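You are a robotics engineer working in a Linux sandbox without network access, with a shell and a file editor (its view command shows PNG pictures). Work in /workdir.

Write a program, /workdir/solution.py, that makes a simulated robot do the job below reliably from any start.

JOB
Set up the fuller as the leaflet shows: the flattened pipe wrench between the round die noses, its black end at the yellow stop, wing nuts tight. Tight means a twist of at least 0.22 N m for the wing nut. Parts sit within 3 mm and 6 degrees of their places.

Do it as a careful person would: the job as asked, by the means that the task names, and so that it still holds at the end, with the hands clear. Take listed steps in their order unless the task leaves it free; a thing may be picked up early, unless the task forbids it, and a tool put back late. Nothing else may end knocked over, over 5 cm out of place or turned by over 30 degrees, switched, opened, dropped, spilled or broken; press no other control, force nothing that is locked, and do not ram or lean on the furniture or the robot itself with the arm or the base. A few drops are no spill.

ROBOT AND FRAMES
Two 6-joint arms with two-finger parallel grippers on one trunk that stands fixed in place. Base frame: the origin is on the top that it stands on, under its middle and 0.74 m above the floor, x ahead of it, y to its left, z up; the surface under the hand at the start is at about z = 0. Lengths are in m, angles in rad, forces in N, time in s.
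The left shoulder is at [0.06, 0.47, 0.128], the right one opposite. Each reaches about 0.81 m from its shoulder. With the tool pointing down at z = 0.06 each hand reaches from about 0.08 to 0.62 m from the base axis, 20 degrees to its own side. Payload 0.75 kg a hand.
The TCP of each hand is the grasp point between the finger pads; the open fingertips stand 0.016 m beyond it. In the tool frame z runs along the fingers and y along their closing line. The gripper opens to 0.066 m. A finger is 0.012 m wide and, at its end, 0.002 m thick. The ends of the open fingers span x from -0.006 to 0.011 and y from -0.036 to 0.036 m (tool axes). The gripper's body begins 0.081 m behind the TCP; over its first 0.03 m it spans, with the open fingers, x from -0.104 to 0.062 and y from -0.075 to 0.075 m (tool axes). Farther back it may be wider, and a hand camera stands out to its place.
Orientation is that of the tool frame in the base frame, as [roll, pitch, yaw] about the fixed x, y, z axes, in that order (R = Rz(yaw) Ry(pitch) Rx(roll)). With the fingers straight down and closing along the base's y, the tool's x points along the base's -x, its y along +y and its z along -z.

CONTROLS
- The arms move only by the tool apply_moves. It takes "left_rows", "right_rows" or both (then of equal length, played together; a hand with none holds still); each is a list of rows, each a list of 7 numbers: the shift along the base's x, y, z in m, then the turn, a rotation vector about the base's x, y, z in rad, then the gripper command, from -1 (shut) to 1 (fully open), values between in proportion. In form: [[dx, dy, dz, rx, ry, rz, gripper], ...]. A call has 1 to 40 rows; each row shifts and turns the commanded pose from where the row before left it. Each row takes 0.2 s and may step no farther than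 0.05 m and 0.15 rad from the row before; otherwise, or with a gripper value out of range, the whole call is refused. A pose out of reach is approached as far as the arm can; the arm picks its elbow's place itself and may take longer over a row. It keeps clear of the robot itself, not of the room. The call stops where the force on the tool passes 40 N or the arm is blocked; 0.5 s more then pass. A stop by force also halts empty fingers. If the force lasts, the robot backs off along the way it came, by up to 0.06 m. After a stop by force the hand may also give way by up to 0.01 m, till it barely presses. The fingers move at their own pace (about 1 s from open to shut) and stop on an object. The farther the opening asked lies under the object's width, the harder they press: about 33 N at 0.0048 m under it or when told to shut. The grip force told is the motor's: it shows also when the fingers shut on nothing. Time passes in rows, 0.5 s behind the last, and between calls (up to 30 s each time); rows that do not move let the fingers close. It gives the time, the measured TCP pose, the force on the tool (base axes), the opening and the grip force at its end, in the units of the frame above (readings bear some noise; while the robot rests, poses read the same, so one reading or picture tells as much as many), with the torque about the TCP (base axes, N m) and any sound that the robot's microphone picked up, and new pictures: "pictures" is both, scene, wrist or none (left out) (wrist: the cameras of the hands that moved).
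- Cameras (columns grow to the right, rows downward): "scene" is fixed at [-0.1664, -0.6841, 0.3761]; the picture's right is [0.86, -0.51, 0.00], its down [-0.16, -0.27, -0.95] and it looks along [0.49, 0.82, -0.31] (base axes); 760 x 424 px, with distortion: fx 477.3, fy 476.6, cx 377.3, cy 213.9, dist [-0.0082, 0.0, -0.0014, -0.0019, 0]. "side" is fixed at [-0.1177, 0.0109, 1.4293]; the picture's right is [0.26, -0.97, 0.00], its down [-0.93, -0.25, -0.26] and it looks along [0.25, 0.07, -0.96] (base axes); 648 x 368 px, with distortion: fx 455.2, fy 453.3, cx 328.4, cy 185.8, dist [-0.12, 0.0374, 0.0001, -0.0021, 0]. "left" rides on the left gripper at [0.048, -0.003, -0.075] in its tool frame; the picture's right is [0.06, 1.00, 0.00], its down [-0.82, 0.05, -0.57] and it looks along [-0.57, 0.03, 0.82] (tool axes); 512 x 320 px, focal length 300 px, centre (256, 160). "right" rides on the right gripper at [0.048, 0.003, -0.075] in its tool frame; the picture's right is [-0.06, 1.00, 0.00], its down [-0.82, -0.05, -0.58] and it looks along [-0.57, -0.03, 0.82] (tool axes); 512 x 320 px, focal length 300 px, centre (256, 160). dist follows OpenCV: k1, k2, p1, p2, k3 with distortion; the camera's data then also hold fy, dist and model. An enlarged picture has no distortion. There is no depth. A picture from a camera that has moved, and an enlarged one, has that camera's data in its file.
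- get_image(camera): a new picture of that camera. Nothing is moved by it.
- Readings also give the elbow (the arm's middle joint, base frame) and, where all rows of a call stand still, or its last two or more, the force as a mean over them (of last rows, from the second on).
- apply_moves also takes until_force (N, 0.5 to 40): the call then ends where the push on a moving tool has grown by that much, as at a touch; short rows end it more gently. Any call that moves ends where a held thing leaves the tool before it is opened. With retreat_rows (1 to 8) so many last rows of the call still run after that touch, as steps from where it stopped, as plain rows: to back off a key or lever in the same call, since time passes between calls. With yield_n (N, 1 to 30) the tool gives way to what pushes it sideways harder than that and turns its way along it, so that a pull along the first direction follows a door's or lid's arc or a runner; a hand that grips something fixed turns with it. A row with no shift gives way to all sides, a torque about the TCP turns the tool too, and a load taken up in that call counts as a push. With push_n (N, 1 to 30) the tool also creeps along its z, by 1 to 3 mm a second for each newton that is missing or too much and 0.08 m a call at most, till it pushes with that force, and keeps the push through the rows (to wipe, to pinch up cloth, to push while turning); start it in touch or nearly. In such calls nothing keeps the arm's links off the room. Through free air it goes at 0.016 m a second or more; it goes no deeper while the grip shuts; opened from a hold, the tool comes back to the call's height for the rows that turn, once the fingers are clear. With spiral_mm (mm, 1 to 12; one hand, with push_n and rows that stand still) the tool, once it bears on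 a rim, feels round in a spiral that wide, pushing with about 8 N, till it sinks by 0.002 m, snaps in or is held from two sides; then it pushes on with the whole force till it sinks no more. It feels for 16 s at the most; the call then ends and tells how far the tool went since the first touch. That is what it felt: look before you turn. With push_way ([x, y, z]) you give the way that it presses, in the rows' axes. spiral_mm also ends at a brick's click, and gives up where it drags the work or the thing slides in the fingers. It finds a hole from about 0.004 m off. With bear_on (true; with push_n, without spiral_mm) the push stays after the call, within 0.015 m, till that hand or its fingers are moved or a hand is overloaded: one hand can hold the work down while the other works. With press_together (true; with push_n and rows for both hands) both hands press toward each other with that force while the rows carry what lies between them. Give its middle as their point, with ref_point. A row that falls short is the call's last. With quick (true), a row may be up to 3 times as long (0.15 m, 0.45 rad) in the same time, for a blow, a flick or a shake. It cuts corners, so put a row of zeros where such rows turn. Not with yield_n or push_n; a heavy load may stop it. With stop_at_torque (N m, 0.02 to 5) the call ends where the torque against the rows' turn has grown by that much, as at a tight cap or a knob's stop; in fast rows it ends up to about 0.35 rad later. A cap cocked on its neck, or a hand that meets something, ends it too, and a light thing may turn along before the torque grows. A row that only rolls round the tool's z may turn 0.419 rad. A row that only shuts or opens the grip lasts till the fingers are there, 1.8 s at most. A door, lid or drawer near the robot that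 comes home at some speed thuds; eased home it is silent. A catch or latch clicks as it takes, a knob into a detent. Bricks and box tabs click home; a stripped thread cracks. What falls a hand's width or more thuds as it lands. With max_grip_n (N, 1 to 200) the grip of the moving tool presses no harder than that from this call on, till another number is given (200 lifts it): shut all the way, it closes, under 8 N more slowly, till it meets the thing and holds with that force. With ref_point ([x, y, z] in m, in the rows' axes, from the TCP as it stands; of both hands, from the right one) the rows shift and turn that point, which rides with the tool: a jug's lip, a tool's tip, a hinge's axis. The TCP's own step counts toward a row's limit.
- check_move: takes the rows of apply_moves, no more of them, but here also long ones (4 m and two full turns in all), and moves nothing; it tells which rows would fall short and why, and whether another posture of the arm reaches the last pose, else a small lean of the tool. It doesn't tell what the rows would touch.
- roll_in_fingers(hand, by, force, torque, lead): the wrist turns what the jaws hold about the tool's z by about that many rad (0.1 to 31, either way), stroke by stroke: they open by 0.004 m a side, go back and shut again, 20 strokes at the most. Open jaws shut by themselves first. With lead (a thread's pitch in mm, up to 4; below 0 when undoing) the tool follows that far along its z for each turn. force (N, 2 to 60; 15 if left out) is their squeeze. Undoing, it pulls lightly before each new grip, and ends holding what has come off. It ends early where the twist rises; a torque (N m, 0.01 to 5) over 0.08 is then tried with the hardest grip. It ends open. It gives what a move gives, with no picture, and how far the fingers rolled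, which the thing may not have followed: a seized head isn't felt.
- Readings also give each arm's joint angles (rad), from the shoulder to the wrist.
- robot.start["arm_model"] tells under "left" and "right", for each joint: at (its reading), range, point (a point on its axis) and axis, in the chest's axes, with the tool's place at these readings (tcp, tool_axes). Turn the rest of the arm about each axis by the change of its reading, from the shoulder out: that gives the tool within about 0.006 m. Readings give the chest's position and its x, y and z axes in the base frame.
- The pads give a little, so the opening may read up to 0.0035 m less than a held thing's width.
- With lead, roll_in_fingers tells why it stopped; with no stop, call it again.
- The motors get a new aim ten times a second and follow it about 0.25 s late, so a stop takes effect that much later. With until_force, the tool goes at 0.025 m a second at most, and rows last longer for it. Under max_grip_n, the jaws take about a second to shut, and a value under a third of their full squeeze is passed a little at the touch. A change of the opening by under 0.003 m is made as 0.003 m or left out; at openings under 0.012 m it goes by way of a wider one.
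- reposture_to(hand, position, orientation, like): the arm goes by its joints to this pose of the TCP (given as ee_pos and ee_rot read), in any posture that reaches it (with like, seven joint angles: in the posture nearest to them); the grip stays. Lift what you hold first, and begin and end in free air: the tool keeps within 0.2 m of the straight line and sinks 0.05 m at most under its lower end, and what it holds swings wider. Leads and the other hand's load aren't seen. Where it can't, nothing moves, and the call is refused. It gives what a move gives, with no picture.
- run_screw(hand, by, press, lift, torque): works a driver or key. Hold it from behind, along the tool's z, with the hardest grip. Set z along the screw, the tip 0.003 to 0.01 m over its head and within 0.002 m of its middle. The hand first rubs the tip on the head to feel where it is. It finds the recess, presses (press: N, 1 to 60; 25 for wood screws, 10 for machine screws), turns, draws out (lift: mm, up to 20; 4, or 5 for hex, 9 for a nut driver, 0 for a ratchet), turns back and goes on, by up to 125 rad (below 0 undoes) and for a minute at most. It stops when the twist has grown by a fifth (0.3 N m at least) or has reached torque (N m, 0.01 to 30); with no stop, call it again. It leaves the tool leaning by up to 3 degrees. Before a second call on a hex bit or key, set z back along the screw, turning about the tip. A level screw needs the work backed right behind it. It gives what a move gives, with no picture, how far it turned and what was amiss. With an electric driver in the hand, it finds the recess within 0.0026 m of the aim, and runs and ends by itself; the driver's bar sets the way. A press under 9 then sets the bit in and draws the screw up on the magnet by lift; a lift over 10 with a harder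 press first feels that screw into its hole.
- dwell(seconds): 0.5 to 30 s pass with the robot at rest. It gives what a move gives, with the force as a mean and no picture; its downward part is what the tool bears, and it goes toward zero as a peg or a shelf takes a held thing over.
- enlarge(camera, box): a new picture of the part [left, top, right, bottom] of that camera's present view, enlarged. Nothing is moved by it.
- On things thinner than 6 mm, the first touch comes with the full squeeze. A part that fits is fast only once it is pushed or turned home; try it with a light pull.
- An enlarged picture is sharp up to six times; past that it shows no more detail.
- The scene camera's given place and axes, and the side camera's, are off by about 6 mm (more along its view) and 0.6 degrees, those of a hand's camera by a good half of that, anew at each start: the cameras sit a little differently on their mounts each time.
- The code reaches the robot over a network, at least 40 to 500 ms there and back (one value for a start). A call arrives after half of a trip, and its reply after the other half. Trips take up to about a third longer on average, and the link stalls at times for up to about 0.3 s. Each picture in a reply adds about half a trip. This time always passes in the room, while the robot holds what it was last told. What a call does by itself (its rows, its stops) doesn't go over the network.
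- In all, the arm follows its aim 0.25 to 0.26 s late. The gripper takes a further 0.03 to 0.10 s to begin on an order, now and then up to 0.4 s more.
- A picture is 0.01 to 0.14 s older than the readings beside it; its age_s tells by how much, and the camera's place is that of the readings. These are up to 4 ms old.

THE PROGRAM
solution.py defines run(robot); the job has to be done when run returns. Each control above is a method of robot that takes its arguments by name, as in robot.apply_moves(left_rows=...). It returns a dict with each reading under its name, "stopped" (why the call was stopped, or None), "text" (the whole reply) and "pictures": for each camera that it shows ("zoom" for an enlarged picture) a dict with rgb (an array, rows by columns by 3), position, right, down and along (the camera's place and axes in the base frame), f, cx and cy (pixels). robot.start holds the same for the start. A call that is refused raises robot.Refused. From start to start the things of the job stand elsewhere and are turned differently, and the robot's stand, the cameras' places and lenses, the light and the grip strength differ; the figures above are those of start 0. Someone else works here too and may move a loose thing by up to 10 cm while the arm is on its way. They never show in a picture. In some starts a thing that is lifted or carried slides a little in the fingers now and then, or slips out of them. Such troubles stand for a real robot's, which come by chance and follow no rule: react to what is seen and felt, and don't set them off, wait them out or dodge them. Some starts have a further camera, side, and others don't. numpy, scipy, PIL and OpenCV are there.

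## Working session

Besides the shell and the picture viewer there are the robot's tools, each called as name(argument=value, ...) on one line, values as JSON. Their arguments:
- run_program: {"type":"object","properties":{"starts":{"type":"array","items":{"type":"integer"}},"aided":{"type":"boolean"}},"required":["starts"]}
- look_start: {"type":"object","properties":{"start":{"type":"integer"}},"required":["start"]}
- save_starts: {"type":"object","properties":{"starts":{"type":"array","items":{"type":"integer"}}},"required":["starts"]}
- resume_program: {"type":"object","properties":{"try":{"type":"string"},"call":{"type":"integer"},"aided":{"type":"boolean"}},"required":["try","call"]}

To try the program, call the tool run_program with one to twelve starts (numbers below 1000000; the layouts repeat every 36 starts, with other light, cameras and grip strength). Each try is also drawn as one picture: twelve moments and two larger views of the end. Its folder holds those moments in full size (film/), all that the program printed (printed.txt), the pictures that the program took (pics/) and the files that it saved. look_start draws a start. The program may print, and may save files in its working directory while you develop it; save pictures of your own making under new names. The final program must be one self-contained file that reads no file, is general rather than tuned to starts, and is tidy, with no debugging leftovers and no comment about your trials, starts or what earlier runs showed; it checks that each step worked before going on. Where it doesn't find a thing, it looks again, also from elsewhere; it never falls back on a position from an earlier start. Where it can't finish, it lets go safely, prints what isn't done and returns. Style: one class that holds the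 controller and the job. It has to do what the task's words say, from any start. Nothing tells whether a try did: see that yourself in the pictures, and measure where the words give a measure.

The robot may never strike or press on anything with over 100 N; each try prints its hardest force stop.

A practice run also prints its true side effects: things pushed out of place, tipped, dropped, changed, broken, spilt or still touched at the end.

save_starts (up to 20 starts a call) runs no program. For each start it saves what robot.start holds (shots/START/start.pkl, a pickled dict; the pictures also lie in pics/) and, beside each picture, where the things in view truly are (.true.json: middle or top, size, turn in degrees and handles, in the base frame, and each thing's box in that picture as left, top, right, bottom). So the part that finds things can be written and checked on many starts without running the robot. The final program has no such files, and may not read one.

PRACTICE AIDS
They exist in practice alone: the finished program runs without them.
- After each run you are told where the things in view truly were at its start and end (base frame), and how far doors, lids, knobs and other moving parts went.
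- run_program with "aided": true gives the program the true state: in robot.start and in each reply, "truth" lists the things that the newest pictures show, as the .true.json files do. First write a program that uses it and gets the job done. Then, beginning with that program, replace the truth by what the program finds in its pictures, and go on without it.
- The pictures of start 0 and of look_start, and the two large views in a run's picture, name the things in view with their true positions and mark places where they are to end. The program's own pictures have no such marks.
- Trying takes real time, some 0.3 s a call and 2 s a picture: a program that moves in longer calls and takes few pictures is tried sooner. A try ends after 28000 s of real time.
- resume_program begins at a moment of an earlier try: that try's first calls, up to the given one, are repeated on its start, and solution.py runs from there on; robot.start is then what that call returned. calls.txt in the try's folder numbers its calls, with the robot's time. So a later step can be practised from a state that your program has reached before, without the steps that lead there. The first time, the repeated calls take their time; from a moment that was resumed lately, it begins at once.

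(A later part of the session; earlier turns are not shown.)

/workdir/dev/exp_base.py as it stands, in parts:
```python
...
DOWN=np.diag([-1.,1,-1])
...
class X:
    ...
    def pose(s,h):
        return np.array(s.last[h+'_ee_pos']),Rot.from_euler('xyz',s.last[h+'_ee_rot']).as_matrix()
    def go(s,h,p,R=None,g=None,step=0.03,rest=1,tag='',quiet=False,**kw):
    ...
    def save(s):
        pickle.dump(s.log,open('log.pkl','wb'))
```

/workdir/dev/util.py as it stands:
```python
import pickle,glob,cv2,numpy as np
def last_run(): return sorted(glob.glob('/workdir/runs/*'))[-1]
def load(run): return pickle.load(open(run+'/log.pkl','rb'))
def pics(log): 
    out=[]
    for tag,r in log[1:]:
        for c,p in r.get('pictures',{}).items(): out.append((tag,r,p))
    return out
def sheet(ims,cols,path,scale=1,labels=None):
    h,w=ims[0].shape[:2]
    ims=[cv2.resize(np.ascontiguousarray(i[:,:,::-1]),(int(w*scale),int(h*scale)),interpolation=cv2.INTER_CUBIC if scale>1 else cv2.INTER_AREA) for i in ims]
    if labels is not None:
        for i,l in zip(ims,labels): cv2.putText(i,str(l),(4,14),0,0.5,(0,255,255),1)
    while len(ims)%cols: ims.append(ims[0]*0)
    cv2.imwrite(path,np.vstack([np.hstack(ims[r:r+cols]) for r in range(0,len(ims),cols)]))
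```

View /tmp/a.png

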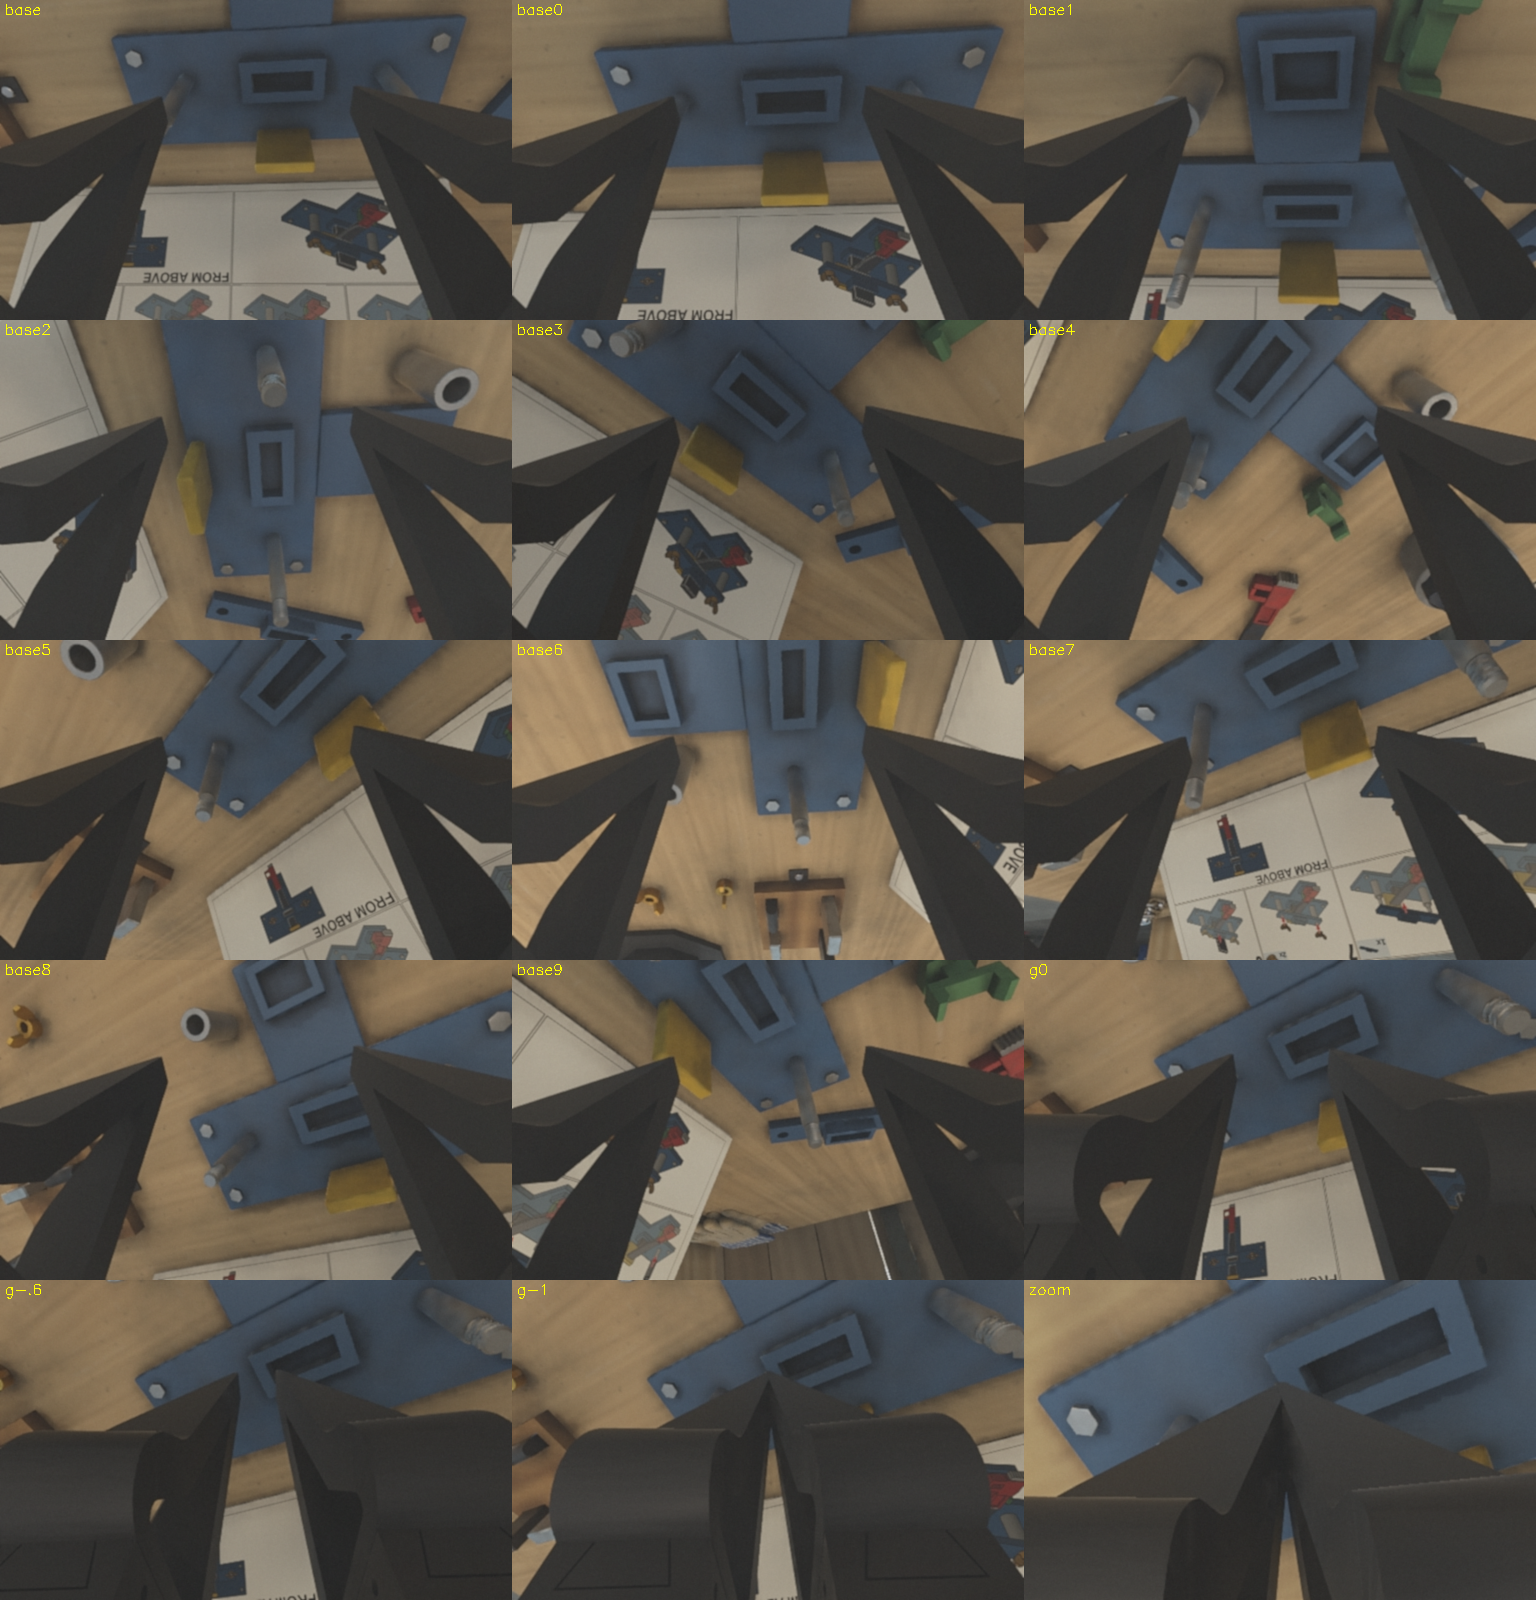

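```bash
cd /workdir/dev; python3 - <<'E'
from util import *
L=load('/workdir/runs/004_start3')
base=set(L[1][1].keys())
for t,r in L[1:30]:
    ex={k:v for k,v in r.items() if k not in base or 'allow' in k}
    if not t.startswith('base'):
        print(t,ex, [l for l in r['text'].split('\n') if not l.startswith(('left','right_','chest','t:','right joints'))])
print(L[0][1]['arm_model'])
E
```

```text
a {"right joints allow a turn about the tool's z of": [2.269, -3.665]} []
same {'left_mean force': [0.18, -0.39, 0.3], 'right_mean force': [4.66, 2.34, 1.99], "right joints allow a turn about the tool's z of": [2.269, -3.665]} []
same {'left_mean force': [0.24, -0.4, 0.14], 'right_mean force': [5.02, 2.27, 1.93], "right joints allow a turn about the tool's z of": [2.269, -3.665]} []
b {"right joints allow a turn about the tool's z of": [1.745, -4.189]} []
v0 {"right joints allow a turn about the tool's z of": [1.745, -4.189]} []
v1 {'right hand out of reach, approached as far as the arm can': "row 3 (row 3: the arm would meet the robot's body; short by 0.008 m and 0.0 rad)", "right joints allow a turn about the tool's z of": [1.571, -0.524]} ["right hand out of reach, approached as far as the arm can: row 3 (row 3: the arm would meet the robot's body; short by 0.008 m and 0.0 rad)"]
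v2 {"right joints allow a turn about the tool's z of": [3.491, -2.443]} []
v3 {"right joints allow a turn about the tool's z of": [2.618, -3.316]} []
v4 {"right joints allow a turn about the tool's z of": [4.189, -1.745]} []
v5 {"right joints allow a turn about the tool's z of": [1.047, -4.887]} []
v6 {"right joints allow a turn about the tool's z of": [0.175, -5.76]} []
v7 {'right hand out of reach, approached as far as the arm can': "row 11 (row 11: the arm would meet the robot's body; short by 0.002 m and 0.087 rad)", "right joints allow a turn about the tool's z of": [1.222, -4.712]} ["right hand out of reach, approached as far as the arm can: row 11 (row 11: the arm would meet the robot's body; short by 0.002 m and 0.087 rad)"]
v8 {"right joints allow a turn about the tool's z of": [1.396, -4.538]} []
v9 {"right joints allow a turn about the tool's z of": [3.142, -2.793]} []
c {"right joints allow a turn about the tool's z of": [1.396, -4.538]} []
step {"right joints allow a turn about the tool's z of": [1.396, -4.538]} []
step {"right joints allow a turn about the tool's z of": [1.396, -4.538]} []
step {"right joints allow a turn about the tool's z of": [1.396, -4.538]} []
{'left': {'at': [0.00471, -0.05428, 0.0, 1.48039, 0.0007, 1.73625, 0.00175], 'range': [[-3.05433, 3.05433], [-1.81514, 1.22173], [0.0, 0.0], [0.03491, 3.10669], [-3.05433, 3.05433], [-1.8326, 2.19911], [-3.05433, 3.05433]], 'point': [[0.06, 0.47, -0.048], [0.06, 0.47, 0.0], [0.06, 0.47, 0.0], [0.1032, 0.4698, 0.3028], [0.3011, 0.4688, 0.3317], [0.4, 0.4684, 0.3461], [0.3979, 0.4683, 0.2414]], 'axis': [[0.0, 0.0, -1.0], [0.0048, 1.0, 0.0], [0.0, 0.0, 0.0], [0.0048, 1.0, 0.0], [-0.9895, 0.0047, -0.1443], [0.0049, 1.0, -0.0008], [0.0207, 0.0007, 0.9998]], 'slides': [False, False, False, False, False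, False, False], 'tcp': [0.396, 0.4682, 0.1464], 'tool_axes': [[-0.9998, 0.0023, 0.0199], [0.0023, 1.0, -0.0007], [-0.0199, -0.0007, -0.9998]]}, 'right': {'at': [0.22759, -0.17575, 0.0, 1.58773, -0.00087, 1.74865, 0.22567], 'range': [[-3.05433, 3.05433], [-1.81514, 1.22173], [0.0, 0.0], [0.03491, 3.10669], [-3.05433, 3.05433], [-1.8326, 2.19911], [-3.05433, 3.05433]], 'point': [[0.06, -0.47, -0.048], [0.06, -0.47, 0.0], [0.06, -0.47, 0.0], [0.066, -0.4686, 0.3058], [0.2584, -0.4241, 0.3375], [0.3546, -0.4018, 0.3533], [0.3527, -0.4023, 0.2486]], 'axis': [[0.0, 0.0, 1.0], [-0.2256, 0.9742, 0.0], [0.0, 0.0, 0.0], [-0.2256, 0.9742, 0.0], [0.962, 0.2228, 0.1582], [-0.2255, 0.9743, -0.0009], [-0.0182, -0.0051, -0.9998]], 'slides': [False, False, False, False, False, False, False], 'tcp': [0.3511, -0.4028, 0.1536], 'tool_axes': [[-0.9998, -0.0009, 0.0174], [-0.001, 1.0, -0.0051], [-0.0174, -0.0051, -0.9998]]}}
```

```bash
cd /workdir; cat > dev/kin.py <<'E'
import numpy as np
from scipy.spatial.transform import Rotation as Rot
IDX=[0,1,3,4,5,6]
def mk(start,h):
    m=start['arm_model'][h]; c=np.array(start['chest position'])
    ax=np.array(m['axis'])[IDX]; ax/=np.linalg.norm(ax,axis=1)[:,None]
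    U,_,V=np.linalg.svd(np.array(m['tool_axes']).T)
    return dict(q0=np.array(m['at'])[IDX],pt=np.array(m['point'])[IDX]+c,ax=ax,p=np.array(m['tcp'])+c,R=U@V)
def fk(m,q):
    R=np.eye(3); t=np.zeros(3); A=[];P=[]
    for a,p,d in zip(m['ax'],m['pt'],q-m['q0']):
        A.append(R@a);P.append(R@p+t)
        r=Rot.from_rotvec(a*d).as_matrix()
        t=t+R@(p-r@p); R=R@r
    p=R@m['p']+t; A=np.array(A);P=np.array(P)
    return p,R@m['R'],np.vstack([np.cross(A,p-P).T,A.T])
def ik(m,p,R,q):
    q=np.array(q,float)
    for _ in range(30):
        a,B,J=fk(m,q); e=np.r_[p-a,Rot.from_matrix(R@B.T).as_rotvec()]
        d=np.linalg.solve(J.T@J+1e-6*np.eye(6),J.T@e); q+=d*min(1,0.4/max(1e-9,abs(d).max()))
        if abs(d).max()<1e-7:break
    return q
E
cat > dev/e2.py <<'E'
def run(robot):
    x=X(robot); h='right'; m=mk(robot.start,h)
    def state():
        p,R=x.pose(h); q=ik(m,p,R,np.array(x.last[h+'_joint angles'])[IDX]); J=fk(m,q)[2]
        return q,J.T@np.r_[x.last.get(h+'_mean force',x.last[h+'_ft_force']),x.last[h+'_moment']]
    def show(tag):
        q,tau=state(); qc=ik(m,*x.cmd[h],q)
        print('%-8s t %.1f'%(tag,x.last['t']),'qc',(qc*1000).round(1),'qc-q',((qc-q)*1000).round(1),'tau',tau.round(2))
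    np.set_printoptions(suppress=True,linewidth=200)
    x.last=robot.reposture_to(hand=h,position=[0.28,-0.05,0.17],orientation=[np.pi,0,np.pi]); x.cmd[h]=(np.array([0.28,-0.05,0.17]),DOWN); show('repost')
    print(x.last['text'])
    for i in range(4):
        x.last=robot.dwell(seconds=1); show('dwell')
    for i in range(4):
        x.go(h,x.cmd[h][0],rest=2,quiet=True); show('still')
    for j in range(6):
        for d in [0.03,0,0,-0.005,-0.005,-0.005,-0.005,-0.005,-0.005,-0.03,0.03]:
            qc=ik(m,*x.cmd[h],state()[0]); qc[j]+=d
            p,R,_=fk(m,qc); x.go(h,p,R,rest=0,quiet=True); show('j%d %+.3f'%(j,d))
    x.save()
E
cat dev/exp_base.py dev/kin.py dev/e2.py > solution.py
```

```text
(no output)
```

run_program(starts=[3,39])

```text
start 3: the program ran to its end; ended at 78 s after 75 calls; force stops 0; side effects: none; picture: runs/005_start3/film.png
truly, at the start (base frame, m): short round-nosed die middle [0.25, -0.3, 0.021], turned -90.0 degrees; stock rest middle [0.163, 0.035, 0.023], turned -9.0 degrees; flattened pipe wrench middle [0.081, 0.245, 0.008], turned 21.0 degrees; die guide middle [0.269, 0.189, 0.013], turned -23.0 degrees; long round-nosed die middle [0.32, -0.38, 0.036], turned -90.0 degrees; spacer sleeve middle [-0.06, -0.34, 0.027], turned -139.0 degrees; spacer sleeve middle [0.186, -0.08, 0.027], turned 62.0 degrees; wing nut middle [0.098, -0.276, 0.012], turned -54.0 degrees; wing nut middle [0.193, -0.265, 0.012], turned -94.0 degrees; long flat die middle [0.32, -0.3, 0.036], turned -90.0 degrees; short flat die middle [0.25, -0.38, 0.021], turned -90.0 degrees; work gloves middle [0.611, 0.467, 0.013], turned -90.0 degrees; chain middle [0.61, -0.545, 0.025], turned -90.0 degrees; leaflet middle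 [0.492, -0.07, 0.133], turned -90.0 degrees
truly, at the end (base frame, m): short round-nosed die middle [0.25, -0.3, 0.021], turned -90.0 degrees; stock rest middle [0.163, 0.035, 0.023], turned -9.0 degrees; flattened pipe wrench middle [0.081, 0.245, 0.008], turned 21.0 degrees; die guide middle [0.269, 0.189, 0.013], turned -23.0 degrees; long round-nosed die middle [0.32, -0.38, 0.036], turned -90.0 degrees; spacer sleeve middle [-0.06, -0.34, 0.027], turned -139.0 degrees; spacer sleeve middle [0.186, -0.08, 0.027], turned 62.0 degrees; wing nut middle [0.098, -0.276, 0.012], turned -54.0 degrees; wing nut middle [0.193, -0.265, 0.012], turned -94.0 degrees; leaflet middle [0.492, -0.07, 0.133], turned -90.0 degrees; long flat die middle [0.32, -0.3, 0.036], turned -90.0 degrees; work gloves middle [0.611, 0.467, 0.013], turned -90.0 degrees; short flat die middle [0.25, -0.38, 0.021], turned -90.0 degrees
6 qc [1088.3  409.9 1193.5    0.7 1553.8 1087.5] qc-q [  0.  -14.9 -10.   -0.1  -4.9   2. ] tau [-0.14  0.72  1.97 -0.09  1.23  0.02]
j4 -0.005 t 63.5 qc [1088.3  409.9 1193.5    0.7 1548.8 1087.5] qc-q [  0.3 -16.5  -6.7  -0.3  -2.8   2.1] tau [ 0.43 -0.03 -0.04  0.18  0.02 -0.01]
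j4 -0.005 t 64.5 qc [1088.3  409.9 1193.5    0.7 1543.8 1087.5] qc-q [  0.5 -16.6  -6.4  -0.3  -7.9   2.3] tau [0.12 0.4  2.03 0.04 1.45 0.02]
j4 -0.005 t 65.4 qc [1088.3  409.9 1193.5    0.7 1538.8 1087.5] qc-q [  0.9 -15.2  -8.   -1.   -0.6   2.6] tau [-0.52 -0.51 -0.19 -0.28  0.16 -0.01]
j4 -0.030 t 66.4 qc [1088.3  409.9 1193.5    0.7 1508.8 1087.5] qc-q [  0.4 -14.7  -9.8   0.1  -1.5   2. ] tau [ 0.01 -0.36 -0.59  0.04 -0.26 -0.04]
j4 +0.030 t 67.3 qc [1088.3  409.9 1193.5    0.7 1538.8 1087.5] qc-q [ -0.5 -15.3  -9.    0.7   1.4   1.1] tau [-0.07 -0.19  0.06 -0.02  0.1   0.02]
j5 +0.030 t 68.3 qc [1088.3  409.9 1193.5    0.7 1538.8 1117.5] qc-q [  0.1 -15.3  -9.9  -1.9   4.5  12.7] tau [ 0.06 -1.23 -1.74 -0.1  -0.77 -0.09]
j5 +0.000 t 69.2 qc [1088.3  409.9 1193.5    0.7 1538.8 1117.5] qc-q [  0.1 -15.3 -10.2  -1.9   4.9  12.7] tau [ 0.08 -0.69 -1.31 -0.03 -0.69 -0.08]
j5 +0.000 t 70.2 qc [1088.3  409.9 1193.5    0.7 1538.8 1117.5] qc-q [  0.2 -15.  -10.7  -1.9   5.1  12.8] tau [ 0.08 -0.29 -1.09 -0.11 -0.72 -0.12]
j5 -0.005 t 71.1 qc [1088.3  409.9 1193.5    0.7 1538.8 1112.5] qc-q [ -0.4 -15.4 -10.5  -0.6   4.7   7.2] tau [ 0.4  -0.53 -0.59  0.08 -0.24 -0.09]
j5 -0.005 t 72.1 qc [1088.3  409.9 1193.5    0.7 1538.8 1107.5] qc-q [ -0.4 -15.7  -9.9  -0.2   3.6   0.1] tau [-0.07 -0.21 -0.59 -0.17 -0.43 -0.13]
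j5 -0.005 t 73.0 qc [1088.3  409.9 1193.5    0.7 1538.8 1102.5] qc-q [  0.5 -14.4 -12.2  -0.2  -4.3  -3.9] tau [ 0.41  0.89  2.39  0.21  1.47 -0.02]
j5 -0.005 t 74.0 qc [1088.3  409.9 1193.5    0.7 1538.8 1097.5] qc-q [  0.9 -15.2 -10.6  -1.8  -6.1  -4.4] tau [0.1  0.87 2.46 0.01 1.53 0.1 ]
j5 -0.005 t 74.9 qc [1088.3  409.9 1193.5    0.7 1538.8 1092.5] qc-q [  0.8 -15.5  -9.7  -1.8  -6.6  -9.5] tau [-0.27  1.32  2.44 -0.12  1.3   0.1 ]
j5 -0.005 t 75.9 qc [1088.3  409.9 1193.5    0.7 1538.8 1087.5] qc-q [  0.5 -15.7  -9.2  -1.8  -7.  -11.8] tau [ 0.09  0.72  2.12 -0.    1.33  0.1 ]
j5 -0.030 t 76.8 qc [1088.3  409.9 1193.5    0.7 1538.8 1057.5] qc-q [  0.7 -15.   -9.8  -2.5  -5.8  -6.4] tau [0.32 0.83 1.85 0.12 1.03 0.11]
j5 +0.030 t 77.8 qc [1088.3  409.9 1193.5    0.7 1538.8 1087.5] qc-q [  1.  -15.2  -8.9  -4.1  -6.1  15. ] tau [ 0.2   0.59  1.23 -0.01  0.78 -0.1 ]

start 39: the program ran to its end; ended at 69 s after 75 calls; force stops 0; side effects: none; picture: runs/005_start39/film.png
truly, at the start (base frame, m): short round-nosed die middle [0.25, -0.3, 0.021], turned -90.0 degrees; stock rest middle [0.163, 0.035, 0.023], turned -9.0 degrees; flattened pipe wrench middle [0.081, 0.245, 0.008], turned 21.0 degrees; die guide middle [0.269, 0.189, 0.013], turned -23.0 degrees; long round-nosed die middle [0.32, -0.38, 0.036], turned -90.0 degrees; spacer sleeve middle [-0.06, -0.34, 0.027], turned -139.0 degrees; spacer sleeve middle [0.186, -0.08, 0.027], turned 62.0 degrees; wing nut middle [0.098, -0.276, 0.012], turned -54.0 degrees; wing nut middle [0.193, -0.265, 0.012], turned -95.0 degrees; long flat die middle [0.32, -0.3, 0.036], turned -90.0 degrees; short flat die middle [0.25, -0.38, 0.021], turned -90.0 degrees; work gloves middle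 [0.611, 0.467, 0.013], turned -90.0 degrees
truly, at the end (base frame, m): short round-nosed die middle [0.25, -0.3, 0.021], turned -90.0 degrees; stock rest middle [0.163, 0.035, 0.023], turned -9.0 degrees; flattened pipe wrench middle [0.081, 0.245, 0.008], turned 21.0 degrees; die guide middle [0.269, 0.189, 0.013], turned -23.0 degrees; long round-nosed die middle [0.32, -0.38, 0.036], turned -90.0 degrees; spacer sleeve middle [-0.06, -0.34, 0.027], turned -139.0 degrees; spacer sleeve middle [0.186, -0.08, 0.027], turned 62.0 degrees; wing nut middle [0.098, -0.276, 0.012], turned -54.0 degrees; wing nut middle [0.193, -0.265, 0.012], turned -95.0 degrees; leaflet middle [0.492, -0.07, 0.133], turned -90.0 degrees; long flat die middle [0.32, -0.3, 0.036], turned -90.0 degrees; short flat die middle [0.25, -0.38, 0.021], turned -90.0 degrees; work gloves middle [0.611, 0.467, 0.013], turned -90.0 degrees
5 qc [1088.   410.6 1193.     0.8 1553.4 1087.2] qc-q [  1.8 -14.6  -6.6  -1.6 -10.4  -1.3] tau [ 0.07  0.52  2.05  0.02  1.43 -0.03]
j4 -0.005 t 56.3 qc [1088.   410.6 1193.     0.8 1548.4 1087.2] qc-q [  1.9 -14.3  -7.9  -0.8  -7.3  -1.4] tau [0.   0.26 0.9  0.03 0.64 0.03]
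j4 -0.005 t 57.1 qc [1088.   410.6 1193.     0.8 1543.4 1087.2] qc-q [  1.9 -15.7  -5.1  -1.   -2.5  -1.4] tau [ 0.32 -0.68 -1.55  0.23 -0.9  -0.02]
j4 -0.005 t 58.0 qc [1088.   410.6 1193.     0.8 1538.4 1087.2] qc-q [  1.6 -14.5  -7.9  -0.2  -3.2  -1.9] tau [-0.19  0.01  1.03 -0.05  0.81 -0.06]
j4 -0.030 t 58.8 qc [1088.   410.6 1193.     0.8 1508.4 1087.2] qc-q [  2.4 -14.8  -7.5  -1.7  -4.5  -1.1] tau [ 0.21 -0.66 -0.07  0.09  0.33 -0.01]
j4 +0.030 t 59.7 qc [1088.   410.6 1193.     0.8 1538.4 1087.2] qc-q [  1.6 -14.5  -7.5  -0.8   4.   -1.9] tau [-0.25  0.08  0.38 -0.16  0.23 -0.06]
j5 +0.030 t 60.5 qc [1088.   410.6 1193.     0.8 1538.4 1117.2] qc-q [  2.1 -16.5  -4.3  -2.9  -2.5   9.8] tau [ 0.11 -0.28 -0.45 -0.07 -0.31 -0.14]
j5 +0.000 t 61.4 qc [1088.   410.6 1193.     0.8 1538.4 1117.2] qc-q [  1.9 -16.4  -4.9  -3.   -2.1   7.6] tau [-0.1  -0.22 -0.46 -0.16 -0.32 -0.15]
j5 +0.000 t 62.2 qc [1088.   410.6 1193.     0.8 1538.4 1117.2] qc-q [  1.9 -16.4  -4.9  -3.   -2.1   7.6] tau [-0.03 -0.22 -0.39 -0.11 -0.28 -0.1 ]
j5 -0.005 t 63.0 qc [1088.   410.6 1193.     0.8 1538.4 1112.2] qc-q [  1.9 -16.4  -4.9  -3.   -2.1   2.6] tau [ 0.02  0.23 -0.19 -0.13 -0.32 -0.11]
j5 -0.005 t 63.9 qc [1088.   410.6 1193.     0.8 1538.4 1107.2] qc-q [  2.1 -15.1  -7.2  -4.3  -4.9  -2.1] tau [0.47 0.06 1.07 0.13 0.81 0.02]
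j5 -0.005 t 64.7 qc [1088.   410.6 1193.     0.8 1538.4 1102.2] qc-q [  1.7 -15.3  -6.9  -3.3  -2.4  -3.6] tau [0.   0.06 0.13 0.05 0.16 0.1 ]
j5 -0.005 t 65.5 qc [1088.   410.6 1193.     0.8 1538.4 1097.2] qc-q [  1.7 -15.3  -6.9  -3.3  -2.4  -8.6] tau [ 0.2  -0.31  0.16  0.12  0.31  0.08]
j5 -0.005 t 66.4 qc [1088.   410.6 1193.     0.8 1538.4 1092.2] qc-q [  1.9 -16.1  -6.   -4.4   0.   -3.4] tau [-0.23 -0.48 -0.37 -0.02 -0.    0.17]
j5 -0.005 t 67.2 qc [1088.   410.6 1193.     0.8 1538.4 1087.2] qc-q [  1.2 -15.9  -6.6  -2.7   1.4  -9.1] tau [ 0.02 -0.26 -0.91  0.07 -0.58  0.09]
j5 -0.030 t 68.0 qc [1088.   410.6 1193.     0.8 1538.4 1057.2] qc-q [  1.8 -14.6  -8.1  -2.2  -2.2  -5.4] tau [-0.08  0.14  0.59  0.07  0.47  0.17]
j5 +0.030 t 68.9 qc [1088.   410.6 1193.     0.8 1538.4 1087.2] qc-q [  1.6 -15.6  -7.1  -2.6  -2.1   8.5] tau [-0.26 -0.01  0.68 -0.27  0.54 -0.11]
```

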